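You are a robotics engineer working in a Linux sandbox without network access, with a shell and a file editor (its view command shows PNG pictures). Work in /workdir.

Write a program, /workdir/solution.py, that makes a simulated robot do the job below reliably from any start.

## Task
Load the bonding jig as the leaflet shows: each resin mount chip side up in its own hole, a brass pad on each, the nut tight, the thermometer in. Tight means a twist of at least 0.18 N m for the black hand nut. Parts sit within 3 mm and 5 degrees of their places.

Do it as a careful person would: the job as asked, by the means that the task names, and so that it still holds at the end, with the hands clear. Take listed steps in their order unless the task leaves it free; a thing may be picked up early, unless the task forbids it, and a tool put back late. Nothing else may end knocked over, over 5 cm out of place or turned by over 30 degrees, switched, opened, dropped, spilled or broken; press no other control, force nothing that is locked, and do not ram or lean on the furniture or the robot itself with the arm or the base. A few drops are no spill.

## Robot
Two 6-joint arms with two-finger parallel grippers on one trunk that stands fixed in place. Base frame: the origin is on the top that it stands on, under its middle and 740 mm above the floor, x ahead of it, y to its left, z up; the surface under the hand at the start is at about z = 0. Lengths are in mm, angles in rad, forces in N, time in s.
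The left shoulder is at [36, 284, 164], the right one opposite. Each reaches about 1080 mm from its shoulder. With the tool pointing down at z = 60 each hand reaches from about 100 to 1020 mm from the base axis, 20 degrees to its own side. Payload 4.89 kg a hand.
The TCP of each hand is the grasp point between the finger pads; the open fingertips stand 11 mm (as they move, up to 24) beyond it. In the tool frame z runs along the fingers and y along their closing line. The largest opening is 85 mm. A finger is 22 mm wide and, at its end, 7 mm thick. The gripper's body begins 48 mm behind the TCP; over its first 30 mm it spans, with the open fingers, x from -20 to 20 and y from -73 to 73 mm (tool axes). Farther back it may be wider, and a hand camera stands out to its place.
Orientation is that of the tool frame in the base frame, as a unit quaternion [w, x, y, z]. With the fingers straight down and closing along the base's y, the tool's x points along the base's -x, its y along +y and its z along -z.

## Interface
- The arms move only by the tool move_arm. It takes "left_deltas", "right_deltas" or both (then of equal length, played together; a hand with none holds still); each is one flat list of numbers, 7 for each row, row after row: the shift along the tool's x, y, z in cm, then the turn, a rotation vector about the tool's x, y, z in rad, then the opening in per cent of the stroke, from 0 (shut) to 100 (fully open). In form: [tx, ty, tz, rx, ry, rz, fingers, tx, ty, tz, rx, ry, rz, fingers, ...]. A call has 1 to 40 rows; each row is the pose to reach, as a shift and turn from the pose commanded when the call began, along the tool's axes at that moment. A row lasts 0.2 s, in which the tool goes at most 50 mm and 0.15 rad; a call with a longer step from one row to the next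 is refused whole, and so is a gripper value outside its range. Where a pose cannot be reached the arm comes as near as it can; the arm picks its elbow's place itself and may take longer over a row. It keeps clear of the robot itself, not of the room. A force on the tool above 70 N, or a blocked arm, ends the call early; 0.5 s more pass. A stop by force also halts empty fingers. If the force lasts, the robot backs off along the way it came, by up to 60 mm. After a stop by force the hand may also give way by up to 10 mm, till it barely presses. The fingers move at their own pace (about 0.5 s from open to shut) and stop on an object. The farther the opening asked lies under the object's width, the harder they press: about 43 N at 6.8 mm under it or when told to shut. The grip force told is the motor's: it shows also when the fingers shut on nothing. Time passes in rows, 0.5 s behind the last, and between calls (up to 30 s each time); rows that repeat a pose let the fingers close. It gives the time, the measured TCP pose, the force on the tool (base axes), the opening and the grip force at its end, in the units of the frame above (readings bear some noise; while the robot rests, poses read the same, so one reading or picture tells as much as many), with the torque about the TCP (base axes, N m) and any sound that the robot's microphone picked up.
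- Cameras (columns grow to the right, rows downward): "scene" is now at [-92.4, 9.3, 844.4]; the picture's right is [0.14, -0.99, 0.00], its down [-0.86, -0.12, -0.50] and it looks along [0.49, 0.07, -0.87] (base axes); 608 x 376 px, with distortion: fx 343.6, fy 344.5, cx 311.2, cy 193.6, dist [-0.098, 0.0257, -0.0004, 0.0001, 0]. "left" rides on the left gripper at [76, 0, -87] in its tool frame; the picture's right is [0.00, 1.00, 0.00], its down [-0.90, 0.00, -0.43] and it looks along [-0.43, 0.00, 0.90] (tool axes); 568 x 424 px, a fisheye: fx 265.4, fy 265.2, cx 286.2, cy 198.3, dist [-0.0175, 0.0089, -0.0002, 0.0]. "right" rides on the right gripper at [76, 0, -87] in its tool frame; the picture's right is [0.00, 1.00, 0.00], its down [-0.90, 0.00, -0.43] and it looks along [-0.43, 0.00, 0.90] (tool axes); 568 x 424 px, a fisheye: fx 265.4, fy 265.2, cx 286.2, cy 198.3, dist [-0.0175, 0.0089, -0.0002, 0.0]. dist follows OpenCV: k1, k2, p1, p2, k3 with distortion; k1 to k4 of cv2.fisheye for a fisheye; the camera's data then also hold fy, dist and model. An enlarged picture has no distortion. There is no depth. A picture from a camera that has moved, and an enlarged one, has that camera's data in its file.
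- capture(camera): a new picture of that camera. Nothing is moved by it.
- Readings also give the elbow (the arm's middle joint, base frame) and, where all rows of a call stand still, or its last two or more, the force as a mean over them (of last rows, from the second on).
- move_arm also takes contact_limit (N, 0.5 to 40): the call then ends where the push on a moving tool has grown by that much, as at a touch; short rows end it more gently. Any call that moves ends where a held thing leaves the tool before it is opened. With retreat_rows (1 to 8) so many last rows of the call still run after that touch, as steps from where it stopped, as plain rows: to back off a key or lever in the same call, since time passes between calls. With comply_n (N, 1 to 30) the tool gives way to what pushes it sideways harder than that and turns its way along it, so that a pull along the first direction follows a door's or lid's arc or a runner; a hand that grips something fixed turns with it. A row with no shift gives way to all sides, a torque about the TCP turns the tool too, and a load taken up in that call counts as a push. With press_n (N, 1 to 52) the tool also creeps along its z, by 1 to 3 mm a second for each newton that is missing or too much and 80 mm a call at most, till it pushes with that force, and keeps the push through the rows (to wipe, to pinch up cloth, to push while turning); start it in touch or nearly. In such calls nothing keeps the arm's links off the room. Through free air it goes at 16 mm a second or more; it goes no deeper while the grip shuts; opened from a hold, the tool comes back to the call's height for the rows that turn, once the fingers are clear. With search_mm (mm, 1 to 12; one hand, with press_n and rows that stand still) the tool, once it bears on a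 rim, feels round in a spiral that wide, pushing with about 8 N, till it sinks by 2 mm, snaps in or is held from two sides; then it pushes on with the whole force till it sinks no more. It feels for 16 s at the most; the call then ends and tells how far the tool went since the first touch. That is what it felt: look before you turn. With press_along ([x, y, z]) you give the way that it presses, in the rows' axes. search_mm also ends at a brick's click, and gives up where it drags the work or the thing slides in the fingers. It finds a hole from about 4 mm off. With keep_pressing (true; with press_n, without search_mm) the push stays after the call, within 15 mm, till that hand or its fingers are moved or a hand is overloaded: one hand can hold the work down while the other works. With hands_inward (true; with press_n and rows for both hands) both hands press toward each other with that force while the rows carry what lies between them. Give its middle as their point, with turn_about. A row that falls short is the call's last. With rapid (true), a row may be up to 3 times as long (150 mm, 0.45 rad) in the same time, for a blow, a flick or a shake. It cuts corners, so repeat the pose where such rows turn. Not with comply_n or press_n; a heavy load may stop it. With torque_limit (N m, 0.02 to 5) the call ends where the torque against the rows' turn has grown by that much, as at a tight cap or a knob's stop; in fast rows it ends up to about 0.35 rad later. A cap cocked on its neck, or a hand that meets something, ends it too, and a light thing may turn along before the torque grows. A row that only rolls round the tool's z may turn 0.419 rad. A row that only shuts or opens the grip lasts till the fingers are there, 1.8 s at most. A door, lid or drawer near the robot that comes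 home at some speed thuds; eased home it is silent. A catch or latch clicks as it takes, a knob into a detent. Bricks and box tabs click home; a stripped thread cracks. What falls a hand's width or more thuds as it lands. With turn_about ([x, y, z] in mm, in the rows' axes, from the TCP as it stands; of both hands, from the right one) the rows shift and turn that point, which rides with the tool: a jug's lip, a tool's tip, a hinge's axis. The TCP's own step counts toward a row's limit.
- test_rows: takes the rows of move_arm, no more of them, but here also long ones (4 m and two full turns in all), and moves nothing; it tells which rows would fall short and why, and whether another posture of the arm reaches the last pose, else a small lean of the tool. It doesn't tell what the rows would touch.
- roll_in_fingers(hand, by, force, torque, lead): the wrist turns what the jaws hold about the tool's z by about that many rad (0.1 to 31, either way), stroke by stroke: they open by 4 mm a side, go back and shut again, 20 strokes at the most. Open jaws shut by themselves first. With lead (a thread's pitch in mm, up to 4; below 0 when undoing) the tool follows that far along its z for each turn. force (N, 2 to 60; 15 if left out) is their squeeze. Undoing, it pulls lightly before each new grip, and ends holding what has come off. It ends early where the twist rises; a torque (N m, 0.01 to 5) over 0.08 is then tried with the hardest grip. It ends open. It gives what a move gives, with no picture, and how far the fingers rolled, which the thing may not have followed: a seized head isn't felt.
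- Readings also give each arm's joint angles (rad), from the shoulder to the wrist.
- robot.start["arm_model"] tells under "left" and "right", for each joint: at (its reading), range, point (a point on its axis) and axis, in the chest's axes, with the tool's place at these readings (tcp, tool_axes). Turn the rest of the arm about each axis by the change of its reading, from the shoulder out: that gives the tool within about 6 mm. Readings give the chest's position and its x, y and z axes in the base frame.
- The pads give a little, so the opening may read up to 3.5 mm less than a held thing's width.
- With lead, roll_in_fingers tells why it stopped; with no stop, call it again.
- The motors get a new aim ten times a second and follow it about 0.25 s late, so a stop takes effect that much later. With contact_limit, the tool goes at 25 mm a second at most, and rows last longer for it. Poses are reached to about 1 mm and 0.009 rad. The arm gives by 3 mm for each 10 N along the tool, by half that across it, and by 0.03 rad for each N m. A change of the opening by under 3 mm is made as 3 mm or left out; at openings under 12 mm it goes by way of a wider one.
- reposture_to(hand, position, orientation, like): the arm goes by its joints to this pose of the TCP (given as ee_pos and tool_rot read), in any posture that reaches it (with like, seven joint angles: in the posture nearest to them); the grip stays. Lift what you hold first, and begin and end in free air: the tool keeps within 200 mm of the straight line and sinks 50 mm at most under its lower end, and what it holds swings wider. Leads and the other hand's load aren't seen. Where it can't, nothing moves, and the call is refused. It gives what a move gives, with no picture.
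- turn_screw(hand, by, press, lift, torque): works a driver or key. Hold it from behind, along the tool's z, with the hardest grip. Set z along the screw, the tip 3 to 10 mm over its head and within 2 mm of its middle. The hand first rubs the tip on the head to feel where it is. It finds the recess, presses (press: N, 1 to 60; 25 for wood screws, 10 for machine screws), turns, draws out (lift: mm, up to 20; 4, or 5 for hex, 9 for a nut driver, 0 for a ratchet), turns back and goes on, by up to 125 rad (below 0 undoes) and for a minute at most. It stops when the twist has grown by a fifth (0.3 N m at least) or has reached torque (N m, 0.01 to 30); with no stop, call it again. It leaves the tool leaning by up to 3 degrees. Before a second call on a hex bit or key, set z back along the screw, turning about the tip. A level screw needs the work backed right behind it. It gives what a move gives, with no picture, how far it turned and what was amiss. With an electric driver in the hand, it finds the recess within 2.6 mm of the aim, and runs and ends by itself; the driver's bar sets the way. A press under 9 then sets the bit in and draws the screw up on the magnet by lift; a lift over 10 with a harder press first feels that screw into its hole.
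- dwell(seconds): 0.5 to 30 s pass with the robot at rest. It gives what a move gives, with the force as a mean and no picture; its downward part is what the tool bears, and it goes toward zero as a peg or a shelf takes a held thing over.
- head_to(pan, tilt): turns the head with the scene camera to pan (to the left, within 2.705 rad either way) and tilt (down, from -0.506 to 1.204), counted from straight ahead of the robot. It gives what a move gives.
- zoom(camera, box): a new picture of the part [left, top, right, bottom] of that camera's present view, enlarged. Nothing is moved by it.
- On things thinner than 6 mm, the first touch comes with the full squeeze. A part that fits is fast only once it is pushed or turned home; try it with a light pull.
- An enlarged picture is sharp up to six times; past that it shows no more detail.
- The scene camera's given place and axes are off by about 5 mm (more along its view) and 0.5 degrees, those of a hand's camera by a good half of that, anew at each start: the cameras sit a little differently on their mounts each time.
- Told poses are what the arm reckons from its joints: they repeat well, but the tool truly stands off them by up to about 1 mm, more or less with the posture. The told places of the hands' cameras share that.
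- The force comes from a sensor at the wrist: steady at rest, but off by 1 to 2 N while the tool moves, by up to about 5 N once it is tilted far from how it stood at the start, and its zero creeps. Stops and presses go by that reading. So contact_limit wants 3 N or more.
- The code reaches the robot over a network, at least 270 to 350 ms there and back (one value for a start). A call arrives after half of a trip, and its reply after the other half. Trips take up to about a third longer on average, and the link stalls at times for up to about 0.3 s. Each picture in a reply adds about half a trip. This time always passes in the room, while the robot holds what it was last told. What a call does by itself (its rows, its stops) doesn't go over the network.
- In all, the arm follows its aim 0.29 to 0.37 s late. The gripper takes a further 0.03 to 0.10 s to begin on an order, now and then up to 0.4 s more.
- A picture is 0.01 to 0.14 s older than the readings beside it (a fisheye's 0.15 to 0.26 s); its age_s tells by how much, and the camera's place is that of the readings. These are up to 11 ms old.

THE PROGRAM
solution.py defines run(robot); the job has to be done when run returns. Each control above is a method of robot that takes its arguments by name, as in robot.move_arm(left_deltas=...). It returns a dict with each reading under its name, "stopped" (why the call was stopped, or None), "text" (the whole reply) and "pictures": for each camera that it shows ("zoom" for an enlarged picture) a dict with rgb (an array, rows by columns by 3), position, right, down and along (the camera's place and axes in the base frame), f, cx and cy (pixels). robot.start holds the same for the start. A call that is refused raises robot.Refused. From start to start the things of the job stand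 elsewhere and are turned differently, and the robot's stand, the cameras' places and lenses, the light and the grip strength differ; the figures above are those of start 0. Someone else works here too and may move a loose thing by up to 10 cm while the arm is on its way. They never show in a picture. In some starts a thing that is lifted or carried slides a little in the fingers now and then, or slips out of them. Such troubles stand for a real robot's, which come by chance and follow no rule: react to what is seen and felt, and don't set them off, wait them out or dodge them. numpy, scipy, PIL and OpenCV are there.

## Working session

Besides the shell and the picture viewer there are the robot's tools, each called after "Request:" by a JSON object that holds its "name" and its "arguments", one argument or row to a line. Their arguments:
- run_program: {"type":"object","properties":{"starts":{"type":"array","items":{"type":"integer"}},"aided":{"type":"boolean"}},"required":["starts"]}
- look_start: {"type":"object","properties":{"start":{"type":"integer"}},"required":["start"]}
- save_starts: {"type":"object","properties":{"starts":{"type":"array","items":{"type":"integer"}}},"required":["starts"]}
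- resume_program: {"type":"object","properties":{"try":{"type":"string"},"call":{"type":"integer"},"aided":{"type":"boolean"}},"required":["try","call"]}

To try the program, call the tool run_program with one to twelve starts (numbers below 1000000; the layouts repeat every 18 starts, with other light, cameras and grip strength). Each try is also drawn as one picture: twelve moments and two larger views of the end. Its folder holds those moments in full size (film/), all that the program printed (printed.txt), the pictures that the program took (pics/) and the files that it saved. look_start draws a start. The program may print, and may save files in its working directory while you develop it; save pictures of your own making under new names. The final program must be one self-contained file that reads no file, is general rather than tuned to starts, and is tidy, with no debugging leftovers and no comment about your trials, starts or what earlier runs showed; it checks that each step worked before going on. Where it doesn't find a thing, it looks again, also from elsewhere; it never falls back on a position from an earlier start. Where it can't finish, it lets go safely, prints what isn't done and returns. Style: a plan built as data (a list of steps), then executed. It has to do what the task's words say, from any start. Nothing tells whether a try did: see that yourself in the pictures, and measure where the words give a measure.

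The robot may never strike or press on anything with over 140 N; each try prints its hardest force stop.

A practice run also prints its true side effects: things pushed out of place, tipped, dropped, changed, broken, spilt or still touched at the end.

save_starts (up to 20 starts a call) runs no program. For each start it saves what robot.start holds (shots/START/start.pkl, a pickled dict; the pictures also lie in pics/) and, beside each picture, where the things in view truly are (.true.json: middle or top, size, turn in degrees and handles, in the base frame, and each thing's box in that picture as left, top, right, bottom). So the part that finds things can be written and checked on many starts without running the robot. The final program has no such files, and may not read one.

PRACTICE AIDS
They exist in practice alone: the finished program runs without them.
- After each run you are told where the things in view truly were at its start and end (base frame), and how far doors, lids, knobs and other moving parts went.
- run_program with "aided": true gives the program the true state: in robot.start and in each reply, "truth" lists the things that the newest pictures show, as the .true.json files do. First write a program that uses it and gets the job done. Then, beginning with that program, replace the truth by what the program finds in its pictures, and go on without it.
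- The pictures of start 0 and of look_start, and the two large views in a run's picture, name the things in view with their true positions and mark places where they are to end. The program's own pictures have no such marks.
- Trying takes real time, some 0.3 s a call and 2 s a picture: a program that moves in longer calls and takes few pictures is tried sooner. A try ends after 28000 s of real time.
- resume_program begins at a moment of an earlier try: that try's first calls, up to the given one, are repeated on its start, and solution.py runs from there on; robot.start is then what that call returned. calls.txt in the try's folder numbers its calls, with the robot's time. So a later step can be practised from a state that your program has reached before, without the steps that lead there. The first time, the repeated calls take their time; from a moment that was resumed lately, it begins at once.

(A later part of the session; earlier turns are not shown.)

```bash
cd /workdir && cat src/a_head.py src/b_shapes.py src/c_vision.py
```

```text
"""Load the bonding jig as its leaflet shows.

The job is the list PLAN, one step for each part.  A step finds its part with the hand cameras,
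picks it up, measures how it sits in the fingers, sets it in under force control and checks the
result in a picture.  Lengths are in mm and angles in rad, in the robot's base frame.
"""
from collections import namedtuple
from dataclasses import dataclass, field, replace
from functools import cached_property, lru_cache
from itertools import islice

import cv2
import numpy as np
from scipy.spatial.transform import Rotation

EX, EY, EZ = np.eye(3)
HANDS = ("left", "right")


class Trouble(Exception):
    """Something did not work out; the step may be tried again."""


# ---------------------------------------------------------------------------------------------
# Poses

def vec(*values):
    return np.array(values, float)


def unit(v):
    return v / np.maximum(np.linalg.norm(v, axis=-1, keepdims=True), 1e-12)


def wrap(angle, period=2 * np.pi):
    return (angle + period / 2) % period - period / 2


def heading(angle):
    return vec(np.cos(angle), np.sin(angle), 0)


def turn(rotvec):
    return cv2.Rodrigues(np.asarray(rotvec, float))[0]


def rotvec_of(matrix):
    return Rotation.from_matrix(matrix).as_rotvec()


def swing(a, b):
    """The shortest rotation that takes the direction a to b."""
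    axis = np.cross(a, b)
    size = np.linalg.norm(axis)
    return turn((axis / size if size > 1e-9 else EX) * np.arctan2(size, np.dot(a, b)))


class Pose:
    """A place p with axes R."""

    def __init__(self, p=(0, 0, 0), R=None):
        self.p = np.array(p, float)
        self.R = np.eye(3) if R is None else R

    def __matmul__(self, other):
        return Pose(self.p + self.R @ other.p, self.R @ other.R)

    def inverse(self):
        return Pose(-self.R.T @ self.p, self.R.T)

    def to_world(self, points):
        return points @ self.R.T + self.p

    def to_local(self, points):
        return (points - self.p) @ self.R

    def shifted(self, by):
        return Pose(self.p + by, self.R)

    def turned(self, matrix, about):
        return Pose(about + matrix @ (self.p - about), matrix @ self.R)

    @property
    def axis(self):
        return self.R[:, 2]

    @property
    def tilt(self):
        return float(np.arccos(np.clip(self.R[2, 2], -1, 1)))

    @property
    def yaw(self):
        level = swing(self.axis, EZ) @ self.R
        return float(np.arctan2(level[1, 0], level[0, 0]))


def apart(a, b):
    """The distance and the angle between two poses."""
    return vec(np.linalg.norm(a.p - b.p), np.arccos(np.clip((np.sum(a.R * b.R) - 1) / 2, -1, 1)))


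def upright(p, yaw=0.0):
    return Pose(p, turn(EZ * yaw))


def hand_axes(yaw, lean=0.0):
    """Fingers down and the camera toward -heading(yaw); lean > 0 tips the wrist that way too."""
    return turn(EZ * yaw) @ turn(-EY * lean) @ np.diag([-1.0, 1.0, -1.0])


# ---------------------------------------------------------------------------------------------
# The kit.  A shape's origin is the middle of its underside, and its z axis points up.

Drum = namedtuple("Drum", "r lo hi chamfer x y drawn", defaults=(0.0, 0.0, 0.0, True))
Ring = namedtuple("Ring", "r z x y", defaults=(0.0, 0.0))
Box = namedtuple("Box", "lo hi")
Loop = namedtuple("Loop", "corners")

BASE_TOP = 20.0
POST_TOP = 116.0
PIN_AT = (-59.0, 0.0)
PIN_TOP = 41.0
WELL_AT = (68.0, -68.0)
WELL_TOP = 48.7
HOLE_CIRCLE = 48.0
HOLES = np.radians([210, 150, 90, 30, 330, 270])
TRAY_FLOOR = 8.0
TRAY_RIM = 11.0
THREAD_PITCH = 1.25
ROUND = 24


def hole_place(number):
    return HOLE_CIRCLE * heading(HOLES[number])[:2]


def rectangle(half_x, half_y, z):
    return Loop([(-half_x, -half_y, z), (half_x, -half_y, z), (half_x, half_y, z), (-half_x, half_y, z)])


def polygon(r, sides, z):
    return Loop([r * heading(2 * np.pi * k / sides) + EZ * z for k in range(sides)])


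@dataclass(eq=False)
class Shape:
    """Solids and the further edges that show on them; it looks the same `symmetry` times a turn."""
    drums: list = field(default_factory=list)
    rings: list = field(default_factory=list)
    boxes: list = field(default_factory=list)
    loops: list = field(default_factory=list)
    symmetry: int = ROUND

    @cached_property
    def height(self):
        return max([d.hi for d in self.drums] + [b.hi[2] for b in self.boxes]
                   + [corner[2] for loop in self.loops for corner in loop.corners])

    @cached_property
    def radius(self):
        return max([np.hypot(d.x, d.y) + d.r for d in self.drums]
                   + [np.hypot(*corner[:2]) for loop in self.loops for corner in loop.corners])


BASE = Shape(
    drums=[Drum(4, BASE_TOP, POST_TOP, 1.2), Drum(3, BASE_TOP, PIN_TOP, 1.5, *PIN_AT),
           Drum(8.8, BASE_TOP, WELL_TOP, 0.3, *WELL_AT)],
    rings=[Ring(3, WELL_TOP, *WELL_AT)],
    boxes=[Box((-84.8, -84.8, 0), (84.8, 84.8, BASE_TOP))],
    loops=[rectangle(84.8, 84.8, BASE_TOP), rectangle(84.8, 84.8, 0)], symmetry=1)
TRAY = Shape(
    boxes=[Box((-150, -135, 0), (150, 135, TRAY_FLOOR))]
    + [Box((x, -135, 0), (x + 3.3, 135, TRAY_RIM)) for x in (-150, 146.7)]
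    + [Box((-150, y, 0), (150, y + 3.3, TRAY_RIM)) for y in (-135, 131.7)],
    loops=[rectangle(150, 135, TRAY_RIM), rectangle(146.7, 131.7, TRAY_RIM), rectangle(150, 135, 0)], symmetry=2)
LEAFLET = Shape(loops=[Loop([(0, -207, 0), (0, 207, 0), (126, 207, 281), (126, -207, 281)])], symmetry=1)
LEAFLET_ROOM = Shape(boxes=[Box((126 * k / 14 - 8, -219, 0), (230, 219, 290 * (k + 1) / 14)) for k in range(14)])
HOLDER = Shape(drums=[Drum(8, 0, 29)], rings=[Ring(3.2, 29)])
DISC = Shape(
    drums=[Drum(69, 0, 9.2), Drum(12.9, 9.2, 26)],
    rings=[Ring(15.5, 9.2, *hole_place(k)) for k in range(6)] + [Ring(3.7, 9.2, *PIN_AT), Ring(4.6, 26)], symmetry=1)
MOUNT = Shape(drums=[Drum(15, 0, 20, 0.8)])
PAD = Shape(drums=[Drum(18.3, 0, 12.8, 0.4), Drum(7, 12.8, 29, 1.8)])
PLATE = Shape(
    drums=[Drum(62, 0, 8), Drum(15, 8, 22)],
    rings=[Ring(8.75, 8, *hole_place(k)) for k in range(6)] + [Ring(4.9, 22)], symmetry=6)
SLEEVE = Shape(drums=[Drum(12, 0, 16)], rings=[Ring(4.7, 16)])
WASHER = Shape(drums=[Drum(13.9, 0, 5)], rings=[Ring(5.2, 5)])
NUT = Shape(drums=[Drum(13, 0, 5), Drum(18.35, 5, 16, drawn=False)], rings=[Ring(4.3, 16)],
            loops=[polygon(19, 12, 16), polygon(19, 12, 5)], symmetry=12)
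THERMOMETER = Shape(drums=[Drum(2.6, 0, 27.3), Drum(13.5, 27.3, 39.4, 0.8)], rings=[Ring(12.05, 39.4)])


def fingertip(width):
    """How far the fingertips stand beyond the TCP at an opening."""
    return 24.3 - 57.15 * (1 - np.sqrt(1 - ((width / 2 - 5.5) / 57.15) ** 2))


@lru_cache(maxsize=None)
def gripper(width):
    """The hand at an opening, as boxes in the tool frame; the first four are the fingers."""
    tip, inner = fingertip(width), width / 2
    halves = [((-11, inner, tip - 38), (11, inner + 7, tip)),
              ((-7.5, inner + 7, tip - 42), (7.5, inner + 13.5, tip - 6)),
              ((-14, inner - 1, tip - 60), (14, inner + 32, tip - 38))]
    boxes = []
    for lo, hi in halves:
        boxes += [Box(lo, hi), Box((lo[0], -hi[1], lo[2]), (hi[0], -lo[1], hi[2]))]
    links = max(68, inner + 34)
    boxes += [Box((-20, 12, -95), (20, links, tip - 60)), Box((-20, -links, -95), (20, -12, tip - 60)),
              Box((-20, -42, -100), (20, 42, -48)), Box((-38, -38, -200), (38, 38, -97)),
              Box((-57, -22, -124), (-30, 22, -83)), Box((38, -17, -130), (97, 17, -83)),
              Box((-60, -60, -300), (60, 60, -185))]
    return Shape(boxes=boxes)


Body = namedtuple("Body", "shape pose")


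def joined(bodies):
    """Upright bodies as one shape."""
    whole = Shape(symmetry=1)
    for shape, pose in bodies:
        for drum in shape.drums:
            x, y, z = pose.to_world(vec(drum.x, drum.y, 0))
            whole.drums.append(drum._replace(x=x, y=y, lo=drum.lo + z, hi=drum.hi + z))
        for ring in shape.rings:
            x, y, z = pose.to_world(vec(ring.x, ring.y, ring.z))
            whole.rings.append(Ring(ring.r, z, x, y))
        whole.boxes += [Box(lo + pose.p, hi + pose.p) for lo, hi in shape.boxes]
        whole.loops += [Loop(pose.to_world(np.array(loop.corners))) for loop in shape.loops]
    return whole


def box_points(box, spacing):
    ticks = [np.linspace(lo, hi, int(np.ceil((hi - lo) / spacing)) + 1) for lo, hi in zip(*box)]
    return np.stack(np.meshgrid(*ticks), -1).reshape(-1, 3)


def drum_points(drum, spacing):
    """Points on both faces of a drum."""
    return np.array([(drum.x + r * np.cos(a), drum.y + r * np.sin(a), z) for z in (drum.lo, drum.hi)
                     for r in np.arange(drum.r, 0, -spacing)
                     for a in np.linspace(0, 2 * np.pi, max(24, int(6 * r / spacing)), endpoint=False)])


@lru_cache(maxsize=None)
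def part_points(shape):
    return np.vstack([drum_points(drum, 7) for drum in shape.drums])


@lru_cache(maxsize=None)
def hand_points(width):
    """Points all through the fingers, and through the rest of the hand."""
    boxes = gripper(width).boxes
    return np.vstack([box_points(b, 3.7) for b in boxes[:4]]), np.vstack([box_points(b, 14) for b in boxes[4:]])


def edges_of(shape, eye, spacing):
    """Points on a shape's edges and outlines as seen from eye (its own frame), with their tangents."""
    points, tangents = [], []

    def add_circle(r, z, x, y):
        a = np.linspace(0, 2 * np.pi, int(np.clip(2 * np.pi * r / spacing, 16, 160)), endpoint=False)
        points.append(np.c_[x + r * np.cos(a), y + r * np.sin(a), np.full(len(a), z)])
        tangents.append(np.c_[-np.sin(a), np.cos(a), 0 * a])

    def add_line(a, b):
        count = int(np.clip(np.linalg.norm(b - a) / spacing, 2, 60))
        points.append(a + (b - a) * ((np.arange(count) + 0.5) / count)[:, None])
        tangents.append(np.tile(unit(b - a), (count, 1)))

    for r, lo, hi, chamfer, x, y, _ in (drum for drum in shape.drums if drum.drawn):
        add_circle(r, lo, x, y)
        add_circle(r, hi - chamfer, x, y)
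        if chamfer > 0.6:
            add_circle(r - chamfer, hi, x, y)
        distance = np.hypot(eye[0] - x, eye[1] - y)
        if distance > r:
            for side in (-1, 1):
                at = vec(x, y, 0) + r * heading(np.arctan2(eye[1] - y, eye[0] - x) + side * np.arccos(r / distance))
                add_line(at + EZ * lo, at + EZ * (hi - chamfer))
    for ring in shape.rings:
        add_circle(*ring)
    for loop in shape.loops:
        corners = np.array(loop.corners, float)
        for a, b in zip(corners, np.roll(corners, -1, 0)):
            add_line(a, b)
    return np.vstack(points), np.vstack(tangents)


def hidden_by(body, points, eye, grow):
    """Which points a body, grown by that much, hides from the eye."""
    start = body.pose.to_local(points)
    way = body.pose.to_local(eye) - start
    way[np.abs(way) < 1e-9] = 1e-9
    hidden = np.zeros(len(points), bool)
    for r, lo, hi, chamfer, x, y, _ in body.shape.drums:
        across = start[:, :2] - (x, y)
        a, b = (way[:, :2] ** 2).sum(1), (across * way[:, :2]).sum(1)
        for radius, top in {(r, hi - chamfer), (r - chamfer, hi)}:
            square = b * b - a * ((across ** 2).sum(1) - (radius + grow) ** 2)
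            root = np.sqrt(np.maximum(square, 0))
            t0, t1 = (lo - grow - start[:, 2]) / way[:, 2], (top + grow - start[:, 2]) / way[:, 2]
            enter = np.maximum(np.maximum((-b - root) / a, np.minimum(t0, t1)), 0)
            leave = np.minimum(np.minimum((-b + root) / a, np.maximum(t0, t1)), 0.8)
            hidden |= (square > 0) & (enter < leave)
    for lo, hi in body.shape.boxes:
        t0, t1 = (np.subtract(lo, grow) - start) / way, (np.add(hi, grow) - start) / way
        hidden |= np.maximum(np.minimum(t0, t1).max(1), 0) < np.minimum(np.maximum(t0, t1).min(1), 0.8)
    return hidden


# ---------------------------------------------------------------------------------------------
# Pictures, and fitting shapes to their edges

HUES = {"red": (2, 11), "orange": (23, 11), "yellow": (52, 13), "green": (135, 25), "blue": (221, 20)}
COLOUR_RINGS = (0.55, 0.7, 0.85, 1.3, 1.6, 1.9)


def sample(image, uv):
    """Bilinear look-up at an array of pixel places."""
    flat = np.asarray(uv, np.float32).reshape(-1, 2)
    columns = 4096
    padded = np.zeros((-(-len(flat) // columns) * columns, 2), np.float32)
    padded[:len(flat)] = flat
    values = cv2.remap(image, padded.reshape(-1, columns, 2), None, cv2.INTER_LINEAR,
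                       borderMode=cv2.BORDER_REPLICATE)
    return values.reshape(len(padded), -1)[:len(flat)].reshape(*np.shape(uv)[:-1], -1)


def camera_pose(picture):
    axes = np.column_stack([picture["right"], picture["down"], picture["along"]])
    u, _, vt = np.linalg.svd(axes)
    return Pose(picture["position"], u @ vt)


def through_lens(lens, local):
    """Pixel places of points given in a camera's frame."""
    depth = np.maximum(local[..., 2], 1e-3)
    x, y = local[..., 0] / depth, local[..., 1] / depth
    k = lens.get("dist")
    if lens.get("model") == "fisheye":
        off = np.hypot(x, y) + 1e-12
        a = np.arctan(off)
        scale = a * (1 + k[0] * a ** 2 + k[1] * a ** 4 + k[2] * a ** 6 + k[3] * a ** 8) / off
    elif k is not None:
        square = np.minimum(x * x + y * y, 2.0)
        scale = 1 + k[0] * square + k[1] * square ** 2
    else:
        scale = 1.0
    return np.stack([lens["cx"] + lens["f"] * scale * x, lens["cy"] + lens.get("fy", lens["f"]) * scale * y], -1)


class Eye:
    """A camera at a pose, and the bodies that stand in its way."""

    def __init__(self, lens, camera, blockers=()):
        self.lens, self.camera, self.blockers = lens, camera, list(blockers)
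        self.size = vec(*lens["rgb"].shape[1::-1])

    def project(self, points):
        return through_lens(self.lens, self.camera.to_local(points))

    def shows(self, points, margin=3):
        uv = self.project(points)
        inside = ((uv > margin) & (uv < self.size - 1 - margin)).all(-1)
        return inside & (self.camera.to_local(points)[..., 2] > 20)

    def pixel_size(self, point):
        return max(self.camera.to_local(point)[2], 20) / self.lens["f"]

    def at_height(self, point, z):
        """The point on the same line of sight at another height."""
        way = point - self.camera.p
        return self.camera.p + way * (z - self.camera.p[2]) / way[2]

    def box_round(self, point, radius):
        """A square part of the picture that holds a ball."""
        half = self.lens["f"] * np.arcsin(min(radius / np.linalg.norm(point - self.camera.p), 0.6))
        middle = np.clip(self.project(point), half, self.size - half)
        return [int(v) for v in (*(middle - half), *(middle + half))]

    def outline(self, body, others=(), spacing=None):
        """The body's edge points that can be seen, in its own frame, with their normals in the picture."""
        eye = self.camera.p
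        spacing = spacing or 6 * self.pixel_size(body.pose.p)
        local, tangents = edges_of(body.shape, body.pose.to_local(eye), spacing)
        points = body.pose.to_world(local)
        along = self.project(points + tangents @ body.pose.R.T * 0.1) - self.project(points)
        seen = self.shows(points) & ~hidden_by(body, points, eye, -0.08)
        seen &= np.linalg.norm(along, axis=1) * self.pixel_size(body.pose.p) > 0.025
        for other in self.blockers:
            seen &= ~hidden_by(other, points, eye, -0.5)
        for other in others:
            seen &= ~hidden_by(other, points, eye, -0.1)
        return local[seen], unit(along[seen]) @ np.array([[0.0, -1.0], [1.0, 0.0]])


class View(Eye):
    """A picture, seen through the camera that took it."""

    def __init__(self, picture, mount_error=Pose(), blockers=()):
        self.told = camera_pose(picture)
        super().__init__(picture, self.told @ mount_error, blockers)
        self.rgb = np.ascontiguousarray(picture["rgb"])
        self.tone = (255 * ((self.rgb.astype(np.float32) + 6) / 261) ** 0.7).astype(np.float32)
        self.soft = cv2.GaussianBlur(self.tone, (0, 0), 1.0)
        self._directions = {}

    def directions(self, blur):
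        if blur not in self._directions:
            self._directions[blur] = edge_directions(self.tone, blur)
        return self._directions[blur]

    def likeness(self, body, others=()):
        """How well (0 to 1) a body's colour in the picture goes with each colour's name."""
        uv = self.project(body.pose.to_world(self.outline(body, others)[0]))
        middle = (uv.min(0) + uv.max(0)) / 2
        inside, around = (sample(self.rgb, middle + (cv2.convexHull(np.float32(uv))[:, 0] - middle) * scales)
                          .reshape(-1, 3) / np.float32(255) for scales in np.reshape(COLOUR_RINGS, (2, 3, 1, 1)))
        hues, saturations, _ = cv2.cvtColor(inside[None], cv2.COLOR_RGB2HSV)[0].T
        hue, saturation, _ = cv2.cvtColor(np.median(inside, 0)[None, None], cv2.COLOR_RGB2HSV)[0, 0]
        lightness = np.median(inside) / max(np.median(around), 0.05)
        vivid = np.interp(saturation, (0.25, 0.42), (0, 1))
        scores = {name: vivid * np.exp(-0.5 * (wrap(hue - own, 360) / leeway) ** 2)
                  for name, (own, leeway) in HUES.items()}
        scores["brass"] = min(1.0, 3 * np.mean((saturations > 0.3) & (np.abs(hues - 47) < 22)))
        scores["black"] = (1 - vivid) * max(np.interp(lightness, (0.5, 0.75), (1, 0)),
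                                            np.interp(np.median(inside), (0.25, 0.35), (1, 0)))
        scores["pale"] = (1 - vivid) * np.interp(lightness, (0.35, 0.55), (0, 1))
        return scores

    def nearest_edges(self, uv, normals, reach):
        """How far along each normal the likeliest edge lies (px), and how clear it is (0 to 1)."""
        steps = np.arange(-reach - 1.5, reach + 1.6, 0.5)
        line = uv[:, None] + steps[None, :, None] * normals[:, None]
        aside = 2.0 * normals[:, None, ::-1] * (1, -1)
        profile = sum(sample(self.soft, line + k * aside) for k in (-1, 0, 1)) / 3
        slope = np.linalg.norm(profile[:, 4:] - profile[:, :-4], axis=2) / 2
        steps = steps[3:-3]
        before, here, after = slope[:, :-2], slope[:, 1:-1], slope[:, 2:]
        clear = here ** 2 / (here ** 2 + 3.0 ** 2) * ((here >= before) & (here > after))
        merit = clear * (1 + 0.12 * np.log1p(here)) * np.exp(-(steps / reach) ** 2)
        rows, best = np.arange(len(uv)), merit.argmax(1)
        a, b, c = before[rows, best], here[rows, best], after[rows, best]
        return steps[best] + np.clip(0.25 * (c - a) / np.maximum(2 * b - a - c, 1e-6), -0.25, 0.25), clear[rows, best]


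def edge_directions(tone, blur):
    """For each pixel the doubled angle of its colour gradient, as a vector of length 0 to 1."""
    soft = cv2.GaussianBlur(tone, (0, 0), 1.0)
    gx, gy = cv2.Sobel(soft, -1, 1, 0, scale=1 / 8), cv2.Sobel(soft, -1, 0, 1, scale=1 / 8)
    xx, yy, xy = (gx * gx).sum(2), (gy * gy).sum(2), (gx * gy).sum(2)
    directions = np.dstack([xx - yy, 2 * xy]) / (xx + yy + 3.0 ** 2)[..., None]
    return cv2.GaussianBlur(directions, (0, 0), blur)


def doubled(normals):
    return np.stack([normals[..., 0] ** 2 - normals[..., 1] ** 2, 2 * normals[..., 0] * normals[..., 1]], -1)


def best_shift(view, body, others, reach, plane):
    """Slide a body in a plane (two directions) to where its outline matches the picture best."""
    pixel = view.pixel_size(body.pose.p)
    local, normals = view.outline(body, others, max(12 * pixel, body.shape.radius / 12))
    if len(local) < 8:
        return -1.0, body.pose
    points = body.pose.to_world(local)
    uv = view.project(points)
    rates = np.stack([view.project(points + way) - uv for way in plane])
    step = max(2.5 * pixel, reach / 30)
    ticks = np.arange(-int(reach / step), int(reach / step) + 1) * step
    shifts = np.stack(np.meshgrid(ticks, ticks), -1).reshape(-1, 2)
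    shifts = shifts[np.linalg.norm(shifts, axis=1) <= reach]
    found = sample(view.directions(round(0.5 * step / pixel + 0.3)), uv + np.tensordot(shifts, rates, 1))
    scores = (found * doubled(normals)).sum(2).mean(1)
    best = scores.argmax()
    return float(scores[best]), body.pose.shifted(shifts[best] @ np.array(plane))


def solve_edges(places, targets, normals, weights, start, spread, scale):
    """Robust least squares: the parameters that bring places(parameters) onto the edges found."""
    values = np.array(start, float)
    misses = ((places(values) - targets) * normals).sum(1)
    nudges = np.diag(np.minimum(spread, 1e-3))
    rates = np.column_stack([(((places(values + n) - targets) * normals).sum(1) - misses) / n.sum() for n in nudges])
    prior = 1 / np.square(spread)
    change = np.zeros(len(values))
    for _ in range(5):
        trust = 0.25 * weights / (1 + ((misses + rates @ change) / scale) ** 2) ** 2 / scale ** 2
        change = np.linalg.solve(rates.T @ (rates * trust[:, None]) + np.diag(prior),
                                 -rates.T @ (trust * misses) - prior * values)
    return values + change


Fit = namedtuple("Fit", "pose quality count")
LEVEL = (30, 30, 1e-4, 1e-6, 1e-6, 0.3)
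STANDING = (30, 30, 5, 1e-6, 1e-6, 0.3)
LYING = (30, 30, 2, 0.15, 0.15, 0.3)
FREE = (30, 30, 10, 0.3, 0.3, 0.3)


def refine(view, body, others=(), spread=LEVEL, axes=np.eye(3), reaches=(7, 5, 3.5, 2.5, 2, 2)):
    """Fit a body to the edges near its outline.  spread: how far it may shift and turn along axes."""
    middle = body.pose.to_world(EZ * body.shape.height / 2)

    def posed(values):
        return body.pose.turned(turn(axes @ values[3:]), middle).shifted(axes @ values[:3])

    values = np.zeros(6)
    for reach in (*reaches, None):
        pose = posed(values)
        local, normals = view.outline(Body(body.shape, pose), others)
        if len(local) < 12:
            return Fit(body.pose, 0.0, 0)
        uv = view.project(pose.to_world(local))
        offsets, clear = view.nearest_edges(uv, normals, reach or 2)
        if reach is None:
            return Fit(pose, float(np.mean(clear * np.exp(-(offsets / 1.5) ** 2))), len(local))
        values = solve_edges(lambda v: view.project(posed(v).to_world(local)), uv + offsets[:, None] * normals,
                             normals, clear, values, np.array(spread, float), 0.6 * reach)


def locate_all(view, shape, guesses, reach, others=(), spread=LEVEL, axes=np.eye(3), plane=(EX, EY), keep=3):
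    """Distinct fits of a shape within reach of the guessed poses, the best first."""
    rough = sorted((best_shift(view, Body(shape, pose), others, reach, plane) for pose in guesses),
                   key=lambda found: -found[0])
    starts = []
    for _, pose in rough:
        if len(starts) < keep and all(max(apart(pose, other) / (6, 0.03)) > 1 for other in starts):
            starts.append(pose)
    return sorted((refine(view, Body(shape, pose), others, spread, axes) for pose in starts),
                  key=lambda fit: -fit.quality)


def locate(*args, **options):
    return locate_all(*args, **options)[0]


def spun(shape, pose):
    """A pose turned about its own axis in every way that looks different."""
    count = 1 if shape.symmetry == ROUND else 36 // shape.symmetry
    return [pose @ upright((0, 0, 0), 2 * np.pi * k / 36) for k in range(count)]


def tiles(middle, half_x, half_y, pitch):
    """Places on a grid round a middle."""
    xs, ys = (np.arange(-round(half / pitch), round(half / pitch) + 1) * pitch for half in (half_x, half_y))
    return [vec(middle[0] + x, middle[1] + y, 0) for x in xs for y in ys]


def calibrate(views, base):
    """How a hand camera really sits on its mount, from views of the bare base all round."""
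    def split(values):
        return (Pose(values[:3], turn(values[3:6])),
                upright(base.p + (*values[6:8], 0), base.yaw + values[8]))

    values = np.zeros(9)
    spread = vec(3, 3, 3, 0.006, 0.006, 0.006, 20, 20, 0.1)
    for reach in (None, 6, 4, 3, 2, 2):
        error, pose = split(values)
        matches = []
        for view in views:
            view.camera = view.told @ error
            seen_at = pose if reach else locate(view, BASE, [pose], 12, spread=(30, 30, 3, 0.005, 0.005, 0.1)).pose
            local, normals = view.outline(Body(BASE, seen_at))
            uv = view.project(seen_at.to_world(local))
            offsets, clear = view.nearest_edges(uv, normals, reach or 3)
            matches.append((local, uv + offsets[:, None] * normals, normals, clear))

        def places(v):
            error, pose = split(v)
            return np.vstack([through_lens(view.lens, (view.told @ error).to_local(pose.to_world(match[0])))
                              for view, match in zip(views, matches)])

        targets, normals, clear = (np.concatenate([m[k] for m in matches]) for k in (1, 2, 3))
        values = solve_edges(places, targets, normals, clear * (1 if reach else 400), values, spread,
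                             0.8 * reach if reach else 20)
    return split(values)
```

```bash
cd /workdir && cat src/d_arm.py src/e_scene.py src/f_grasp.py
```

```text
# ---------------------------------------------------------------------------------------------
# Free room

class Relief:
    """How high things stand on the table, on a millimetre grid."""
    CORNER = vec(0, -750)

    def __init__(self, bodies):
        self.heights = np.zeros((1550, 850), np.float32)
        self._grown = {}
        solids = [pose.to_world(points) for shape, pose in bodies for points in
                  [drum_points(drum, drum.r) for drum in shape.drums] + [box_points(box, 1e3) for box in shape.boxes]]
        for points in sorted(solids, key=lambda points: points[:, 2].max()):
            hull = cv2.convexHull(np.round((points[:, :2] - self.CORNER) * 16).astype(np.int32))
            cv2.fillConvexPoly(self.heights, hull, float(points[:, 2].max()), shift=4)

    def under(self, points, margin=0):
        """The greatest height within margin of each point."""
        if margin not in self._grown:
            disc = cv2.getStructuringElement(cv2.MORPH_ELLIPSE, (2 * margin + 1,) * 2)
            self._grown[margin] = cv2.dilate(self.heights, disc)
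        cells = np.clip(points[..., :2] - self.CORNER + 0.5, 0, np.subtract(self.heights.shape[::-1], 1)).astype(int)
        return self._grown[margin][cells[..., 1], cells[..., 0]]

    def lift(self, points, margin):
        """How far the points would have to rise to be clear of everything."""
        return float((self.under(points, margin) - points[:, 2]).max())


# ---------------------------------------------------------------------------------------------
# The arms

UPPER_ARM, FOREARM, SIDE_OFFSET, WRIST_LINK, TOOL_LENGTH = 425.0, 392.0, 134.0, 100.0, 242.0
FULL_OPENING = 85
# Points on the hand (tool frame), and how far each has to stay from the axes of the arm's own links.
HAND_SPOTS = np.array([(0, 0, 0), (0, 0, -70), (0, 0, -130), (80, 0, -100), (0, 0, -242), (0, 50, -60), (0, -50, -60)])
HAND_ROOM = vec(115, 140, 162, 120, 178, 124, 124)


def distance_to_segment(points, a, b):
    share = np.clip((points - a) @ (b - a) / ((b - a) @ (b - a)), 0, 1)
    return np.linalg.norm(points - a - share[:, None] * (b - a), axis=1)


def straight(start, end):
    """A leg of a path: a function from 0..1 to poses."""
    rotation = rotvec_of(end.R @ start.R.T)
    return lambda t: Pose(start.p + t * (end.p - start.p), turn(t * rotation) @ start.R)


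def paced(leg, step):
    """A leg as one pose for each row, with a gentle start and end."""
    marks = [leg(t) for t in np.linspace(0, 1, 9)]
    rows = 8 * max(max(apart(a, b) / (step, 0.125)) for a, b in zip(marks, marks[1:]))
    count = int(np.ceil(1.3 * rows + 0.01))
    return [leg(t - 0.6 * t * (1 - t) * (1 - 2 * t)) for t in np.arange(1, count + 1) / count]


class Arm:
    """One arm with its hand and camera.  `load` is what the fingers hold, in the tool frame."""

    def __init__(self, robot, name):
        self.robot, self.name = robot, name
        self.side = 1 if name == "left" else -1
        self.foot = vec(*robot.start["arm_model"][name]["point"][0]) + robot.start["chest position"]
        self.read(robot.start)
        self.lens = robot.start["pictures"][name]
        self.mount = self.pose.inverse() @ camera_pose(self.lens)
        self.mount_error = Pose()
        self.opening = FULL_OPENING
        self.load = None

    def read(self, reply):
        w, x, y, z = reply[self.name + "_tool_rot"]
        self.pose = Pose(reply[self.name + "_ee_pos"], Rotation.from_quat([x, y, z, w]).as_matrix())
        self.width = reply[self.name + "_grip_width"]
        self.force = vec(*reply[self.name + "_wrist_force"])
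        return reply

    def posture(self, pose):
        """The last joint's angle at a pose, and the slack (mm) left to the arm's limits."""
        wrist = pose.p - TOOL_LENGTH * pose.axis - self.foot
        distance = np.hypot(*wrist[:2])
        ahead = heading(np.arctan2(wrist[1], wrist[0]) + self.side * np.arcsin(SIDE_OFFSET / max(distance, 135)))
        right = vec(ahead[1], -ahead[0], 0)
        link = unit(np.cross(right, pose.axis))
        out, up = (wrist - WRIST_LINK * link) @ ahead, (wrist - WRIST_LINK * link)[2]
        bend = np.arccos(np.clip((out ** 2 + up ** 2 - UPPER_ARM ** 2 - FOREARM ** 2) / (2 * UPPER_ARM * FOREARM), -1, 1))
        pitch = np.arctan2(out, up) - np.arctan2(FOREARM * np.sin(bend), UPPER_ARM + FOREARM * np.cos(bend))
        roll = np.arctan2(-link @ pose.R[:, 1], -link @ pose.R[:, 0])
        shoulder = self.side * SIDE_OFFSET * right
        elbow = shoulder + UPPER_ARM * (np.sin(pitch) * ahead + np.cos(pitch) * EZ)
        spots = pose.to_world(HAND_SPOTS) - self.foot
        room = min((distance_to_segment(spots, a, b) - HAND_ROOM).min()
                   for a, b in ((-self.foot[2] * EZ, 0 * EZ), (0 * EZ, 1.12 * shoulder), (shoulder, elbow)))
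        return roll, min(room, distance - 210, 400 * (2.78 - bend), 200 * (bend - 0.4), 200 * (2.98 - abs(roll)))

    def arc(self, start, end, bulge=0.0, floor=-np.inf):
        """A leg as the joints would take it: round the arm's foot, and never past the wrist's stop."""
        def polar(pose):
            wrist = pose.p - TOOL_LENGTH * pose.axis - self.foot
            bearing = np.arctan2(wrist[1], wrist[0])
            local = turn(-EZ * bearing) @ pose.R
            tip = rotvec_of(swing(-EZ, local[:, 2]))
            roll = self.posture(pose)[0]
            yaw = roll + wrap(Pose(R=turn(-tip) @ local @ hand_axes(0)).yaw - roll)
            return vec(bearing, np.hypot(*wrist[:2]), max(pose.p[2], floor), yaw, *tip)

        def leg(t):
            bearing, distance, z, yaw, *tip = first + t * (last - first)
            axes = turn(EZ * bearing) @ turn(tip) @ hand_axes(yaw)
            place = self.foot + (distance + 4 * t * (1 - t) * bulge) * heading(bearing) + TOOL_LENGTH * axes[:, 2]
            return Pose((*place[:2], z), axes)

        first, last = polar(start), polar(end)
        return leg

    def points(self, load=None):
        """Points of the hand and of a load, in the tool frame."""
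        fingers, rest = hand_points(FULL_OPENING)
        clouds = [fingers[::5], hand_points(30)[0][::5], rest]
        return np.vstack(clouds + ([load.pose.to_world(part_points(load.shape))] if load else []))

    def route(self, start, end, relief, load=None):
        """The legs up, across and down from start to end, over whatever stands between them."""
        points = self.points(load)
        for bulge in (0, 60, 130):
            marks = paced(self.arc(start, end, bulge), 25)
            floor = max(pose.p[2] + relief.lift(pose.to_world(points), 12) + 12 for pose in [start] + marks)
            across = self.arc(start, end, bulge, floor)
            least = min(0, self.posture(start)[1], self.posture(end)[1]) - 5
            if all(self.posture(pose)[1] > least for pose in paced(across, 40)):
                return [straight(start, across(0)), across, straight(across(1), end)]
        raise Trouble(f"no way for the {self.name} arm")

    def rows(self, poses):
        steps = [self.pose.inverse() @ pose for pose in poses]
        return {self.name + "_deltas": [float(v) for step in steps
                                        for v in (*step.p / 10, *rotvec_of(step.R), self.opening / 0.85)]}

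    def reaches(self, poses):
        return f"{self.name} hand would fall short" not in self.robot.test_rows(**self.rows(poses))

    def play(self, poses, **options):
        """Run through the poses, one a row; tells why it stopped early, if it did."""
        while poses:
            count = next((k for k, pose in enumerate(poses[:40]) if apart(self.pose, pose)[1] > 2.9), 40)
            chunk, poses = poses[:count], poses[count:]
            reply = self.read(self.robot.move_arm(**self.rows(chunk), **options))
            if reply["stopped"]:
                return reply["stopped"]
            if poses and max(apart(self.pose, chunk[-1]) / (8, 0.02)) > 1:
                return "the arm fell short"
        return None

    def follow(self, legs, step=38):
        """Go along a path through free air."""
        poses = [pose for leg in legs if max(apart(leg(0), leg(1)) / (0.1, 1e-3)) > 1 for pose in paced(leg, step)]
        stopped = self.play(poses + [legs[-1](1)] * 2)
        self.mind_load()
        if stopped or max(apart(self.pose, legs[-1](1)) / (5, 0.03)) > 1:
            raise Trouble(f"the {self.name} arm did not arrive ({stopped})")

    def go(self, end, step=38):
        self.follow([straight(self.pose, end)], step)

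    def travel(self, end, relief):
        self.follow(self.route(self.pose, end, relief, self.load), 30 if self.load else 38)

    def feel(self, end, limit=7.0, step=2.0):
        """Creep to a pose, or as far as the first touch; tells whether it touched."""
        leg, count = straight(self.pose, end), int(apart(self.pose, end)[0] / step) + 1
        stopped = self.play([leg(k / count) for k in range(1, count + 1)] + [end], contact_limit=limit)
        self.mind_load()
        return stopped is not None

    def set_opening(self, opening):
        self.opening = opening
        self.play([self.pose] * 2)

    def mind_load(self):
        if self.load and self.width < 8:
            self.load = None
            raise Trouble("the part slipped out of the fingers")

    def in_the_way(self, pose):
        held = [Body(self.load.shape, pose @ self.load.pose)] if self.load else []
        return [Body(gripper(round(self.width)), pose)] + held

    def eye(self, pose):
        return Eye(self.lens, pose @ self.mount @ self.mount_error, self.in_the_way(pose))

    def look(self, point, radius):
        """An enlarged picture of what lies within radius of a point."""
        reply = self.robot.zoom(camera=self.name, box=self.eye(self.pose).box_round(point, radius))
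        return View(reply["pictures"]["zoom"], self.mount_error, self.in_the_way(self.pose))


# ---------------------------------------------------------------------------------------------
# What is known about the table

@dataclass(eq=False)
class Kind:
    """A sort of part and how it is held.

    width: across the grip.  depths: how low on it the fingertips may go, the best first.
    play: how far above its seat it may be let go.  leans, yaws: the hand's that suit it.
    """
    shape: Shape
    colours: tuple
    width: float = 0.0
    depths: tuple = ()
    play: float = 0.0
    leans: tuple = (0, 0.2, -0.2, 0.4, -0.4, 0.55, -0.55, 0.7, -0.7, 0.8, -0.8)
    yaws: tuple = tuple(np.radians(range(0, 360, 360 // ROUND)))


DISCS = Kind(DISC, ("pale",), 25.8, (10.8,))
PLATES = Kind(PLATE, ("pale",), 30, (9.6,))
MOUNTS = Kind(MOUNT, ("blue", "orange", "green", "yellow", "black", "red"), 30, (8, 12), play=2.5)
PADS = Kind(PAD, ("brass",), 14, (14.4,))
SLEEVES = Kind(SLEEVE, ("red",), 24, (4.5, 8))
WASHERS = Kind(WASHER, ("pale",), 27.8, (0.9, 3.4), leans=(0, 0.2, -0.2))
NUTS = Kind(NUT, ("black",), 37, (5.5,), leans=(0,), yaws=tuple(np.radians(range(15, 360, 30))))
THERMOMETERS = Kind(THERMOMETER, ("pale",), 27, (25, 27.5, 30))
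HOLDERS = Kind(HOLDER, ("black",))
KINDS = (DISCS, PLATES, MOUNTS, PADS, SLEEVES, WASHERS, NUTS, THERMOMETERS, HOLDERS)


@dataclass(eq=False)
class Sighting:
    """A loose part as last seen."""
    kind: Kind
    pose: Pose
    quality: float
    likeness: dict

    @property
    def body(self):
        return Body(self.kind.shape, self.pose)

    @property
    def middle(self):
        return middle_of(self.body)

    def merit(self, colours):
        return self.quality * max(self.likeness[colour] for colour in colours)


def middle_of(body):
    return body.pose.to_world(EZ * body.shape.height / 2)


def level_distance(a, b):
    return float(np.hypot(*(a - b)[:2]))


def fallen_poses(shape, place):
    """How a part may lie at a place other than upright."""
    ways = [(turn(EX * np.pi), shape.height / 2)]
    ways += [(turn(EZ * yaw) @ turn(EY * np.pi / 2), shape.radius) for yaw in np.radians(range(0, 360, 20))]
    return [Pose(place + EZ * z - axes[:, 2] * shape.height / 2, axes) for axes, z in ways]


class Scene:
    """Where the jig, its seated parts, the trays, the leaflet and the loose parts are."""

    def __init__(self):
        self.jig = self.leaflet = None
        self.seated, self.trays, self.loose, self.mistaken = {}, [], [], []

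    def assembly(self, *more):
        return Body(joined([Body(BASE, Pose()), *self.seated.values(), *more]), self.jig)

    def fixtures(self):
        return [self.assembly(), Body(LEAFLET_ROOM, self.leaflet)] + [Body(TRAY, pose) for pose in self.trays]

    def relief(self, without=None):
        return Relief(self.fixtures() + [seen.body for seen in self.loose if seen is not without])

    def neighbours(self, point, without=None):
        return [seen.body for seen in self.loose
                if seen is not without and level_distance(seen.middle, point) < 110 + seen.kind.shape.radius]

    def sighting(self, kind, colour):
        fitting = [seen for seen in self.loose if seen.kind is kind and seen.likeness[colour] > 0.35]
        return max(fitting, key=lambda seen: seen.merit([colour]), default=None)

    def find_jig_and_leaflet(self, view):
        """A first, rough look from the head; tells whether both were seen."""
        places = [place for place in tiles((420, 0), 280, 420, 70) if view.shows(place, 20)]
        fits = locate_all(view, BASE, [upright(p, yaw) for p in places for yaw in np.radians(range(-45, 45, 10))], 50)
        fits = [fit for fit in fits if fit.quality > 0.4 and view.likeness(Body(BASE, fit.pose))["black"] > 0.5]
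        if not fits:
            return False
        self.jig = fits[0].pose
        guesses = [upright(p, yaw) for p in tiles(self.jig.p + 200 * EX, 70, 210, 70) for yaw in np.arange(-5, 6) * 0.07]
        leaflet = locate(view, LEAFLET, guesses, 50)
        self.leaflet = leaflet.pose
        note("scene", fits[0].pose.p, fits[0].quality, leaflet.pose.p, leaflet.pose.yaw, leaflet.quality)  # dbg
        return leaflet.quality > 0.3

    def survey(self, view, middle, fallen=None):
        """Note the tray and the parts round a point; parts of the kind `fallen` also where they lie over."""
        guesses = [upright(p, yaw) for p in tiles(middle, 90, 90, 90) for yaw in np.arange(-6, 7) * 0.05]
        tray = locate(view, TRAY, guesses, 65)
        if tray.quality > 0.45 and tray.count > 100:
            self.trays = [pose for pose in self.trays if level_distance(pose.p, tray.pose.p) > 200] + [tray.pose]
        ground, jig = Relief(self.fixtures()), self.assembly()

        def seen_here(point):
            hidden = any(hidden_by(body, point[None], view.camera.p, 0)[0] for body in view.blockers)
            return view.shows(point, 15) and np.abs(point - middle)[:2].max() < 235 and not hidden

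        def places(pitch):
            spots = [p + EZ * ground.under(p) for p in tiles(middle, 220, 220, pitch)]
            return [p for p in spots if p[2] < 75 and view.shows(p)]

        def admit(kind, fits):
            found = [Sighting(kind, fit.pose, fit.quality, view.likeness(Body(kind.shape, fit.pose)))
                     for fit in fits if fit.quality > 0.42]
            return [seen for seen in found if seen.merit(kind.colours) > 0.3 and seen_here(seen.middle)]

        def keep(candidates):
            for seen in sorted(candidates, key=lambda s: -s.merit(s.kind.colours) - (s.kind.shape.radius > 40)):
                if self.is_new(seen) and not hidden_by(jig, seen.middle[None], view.camera.p, -2)[0]:
                    self.loose.append(seen)

        self.loose = [seen for seen in self.loose if not seen_here(seen.middle)]
        candidates = []
        for kind in KINDS:
            shape, pitch = kind.shape, max(36, 1.2 * kind.shape.radius)
            fits = locate_all(view, shape, [upright(p) for p in places(pitch)], 0.72 * pitch, spread=STANDING,
                              keep=2 if shape.radius > 40 else 18)
            if shape.symmetry != ROUND:
                fits = [locate(view, shape, spun(shape, fit.pose), 4, spread=STANDING) for fit in fits]
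            candidates += admit(kind, [fit for fit in fits if fit.quality > 0.5])
        keep(candidates)
        if fallen:
            free = [p for p in places(56) if self.is_new(Sighting(HOLDERS, upright(p), 0, {}))]
            guesses = [pose for p in free for pose in fallen_poses(fallen.shape, p)]
            keep(admit(fallen, locate_all(view, fallen.shape, guesses, 40, spread=LYING, keep=20)))
        show("survey", view, [seen.body for seen in self.loose] + [Body(TRAY, t) for t in self.trays])  # dbg

    def is_new(self, seen):
        """Whether a sighting is something other than what is known already."""
        radius = seen.kind.shape.radius
        if any(level_distance(seen.middle, other.middle) < 0.7 * radius + 0.8 * other.kind.shape.radius
               for other in self.loose):
            return False
        taken = [self.jig.to_world(middle_of(body)) for body in self.seated.values()]
        taken += [other.middle for other in self.mistaken if other.kind is seen.kind]
        return all(level_distance(seen.middle, point) > 12 for point in taken)

    def examine(self, view, seen, colour):
        """Measure a part closely; tells whether it is still there."""
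        shape, others = seen.kind.shape, self.neighbours(seen.middle, seen) + [self.assembly()]
        fit = locate(view, shape, spun(shape, seen.pose), 16, others, (30, 30, 5, 0.1, 0.1, 0.3))
        fit = refine(view, Body(shape, fit.pose), others, FREE)
        note("examine", fit.pose.p, np.degrees(fit.pose.tilt), fit.quality)  # dbg
        floor = Relief(self.fixtures()).under(fit.pose.p)
        if fit.pose.tilt < 0.12 and abs(fit.pose.p[2] - floor) < 4:
            level = refine(view, Body(shape, upright(view.at_height(fit.pose.p, floor), fit.pose.yaw)), others)
            fit = level if level.quality > fit.quality - 0.12 else fit
        note("   ->", fit.pose.p, np.degrees(fit.pose.tilt), fit.quality)  # dbg
        show("examine", view, [Body(shape, fit.pose)], others)  # dbg
        if fit.quality < 0.4:
            return False
        seen.pose, seen.likeness = fit.pose, view.likeness(Body(shape, fit.pose), others)
        if seen.pose.tilt > 0.5:
            seen.pose = Pose(fit.pose.p, turn(EZ * np.arctan2(*fit.pose.axis[1::-1])) @ turn(EY * fit.pose.tilt))
        return seen.likeness[colour] > 0.2

    def free_spot(self, radius, near):
        """A clear place on a tray's floor, as close to a point as may be."""
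        relief = self.relief()
        spots = [pose.to_world(p + EZ * TRAY_FLOOR) for pose in self.trays for p in tiles((0, 0), 130, 120, 10)]
        for margin in (24, 14, 3):
            ring = np.array([r * heading(a) for r in np.arange(radius + margin, 0, -3.5) for a in np.arange(0, 6.3, 0.15)])
            clear = [spot for spot in spots if relief.under(spot + ring, 2).max() <= TRAY_FLOOR]
            if clear:
                return min(clear, key=lambda spot: level_distance(spot, near))
        raise Trouble("no free place on the trays")


# ---------------------------------------------------------------------------------------------
# Choosing how to hold a part

Transfer = namedtuple("Transfer", "cost arm rank pick place")
FINGER_GAP = 3.5
HOVER = 65.0
LEAN_COST = 2.5


def grasp_pose(kind, depth, yaw, lean):
    """The tool's pose in a part's frame, with the fingers' lowest corner at that depth."""
    axes = hand_axes(yaw, lean)
    aside = np.clip(15 * np.sin(lean), -6, 6)
    height = depth + (11 - abs(aside)) * abs(np.sin(lean))
    return Pose(EZ * height - axes @ vec(aside, 0, fingertip(kind.width)), axes)


def open_width(kind):
    return round(kind.width + 2 * FINGER_GAP)


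def hand_lift(relief, kind, pose, margin=1):
    """How far the hand, open or shut on a part, would have to rise to be clear."""
    (open_fingers, rest), shut_fingers = hand_points(open_width(kind)), hand_points(round(kind.width))[0]
    return max(relief.lift(pose.to_world(np.vstack([open_fingers, shut_fingers])), margin) + 0.3,
               relief.lift(pose.to_world(rest), margin + 5) + 5)


def pose_cost(arm, relief, kind, pose, rise):
    """How awkward a pose of the hand is, there and `rise` above; infinite if it can't be taken."""
    roll, slack = arm.posture(pose)
    if slack < 0 or hand_lift(relief, kind, pose) > 0:
        return np.inf
    slack = min(slack, arm.posture(pose.shifted(EZ * rise))[1])
    if slack < 0:
        return np.inf
    tight = sum(hand_lift(relief, kind, pose, margin) > 0 for margin in (2, 4))
    lean = np.pi - pose.tilt
    stretch = level_distance(pose.p, arm.foot) / 850
    return LEAN_COST * lean ** 2 + 0.4 * tight + 0.6 * max(0, 1 - slack / 40) + 2 * stretch ** 4 + 0.03 * roll ** 2


def transfers(arms, relief, seen, target, symmetry):
    """The ways to take a part from where it lies to a target pose, roughly the best first."""
    kind, waiting = seen.kind, []
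    rise = max(POST_TOP + 15 - target.p[2], HOVER)
    stride = max(1, len(kind.yaws) // symmetry)
    holds = sorted((rank + LEAN_COST * sum((abs(lean) - pose.tilt) ** 2 for pose in (seen.pose, target)), rank, lean)
                   for rank in range(len(kind.depths)) for lean in kind.leans)
    for (_, rank, lean), next_least in zip(holds, [hold[0] for hold in holds[1:]] + [np.inf]):
        grasps = [grasp_pose(kind, kind.depths[rank], yaw, lean) for yaw in kind.yaws]
        for arm in arms:
            picks = [pose_cost(arm, relief, kind, seen.pose @ grasp, HOVER) for grasp in grasps]
            if min(picks) == np.inf:
                continue
            places = [pose_cost(arm, relief, kind, (target @ g).shifted(EZ * kind.play), rise) for g in grasps]
            for k in np.flatnonzero(np.isfinite(picks)):
                pick = seen.pose @ grasps[k]
                cost, m = min((places[m] + 0.06 * apart(pick, target @ grasps[m])[1], m)
                              for m in range(k % stride, len(grasps), stride))
                cost += picks[k] + rank + 0.06 * apart(arm.pose, pick)[1] + 0.3 * (arm is not arms[0])
                if cost < np.inf:
                    waiting.append(Transfer(cost, arm, rank, pick, target @ grasps[m]))
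        waiting.sort(key=lambda transfer: transfer.cost)
        while waiting and waiting[0].cost <= next_least + 0.8:
            yield waiting.pop(0)
```

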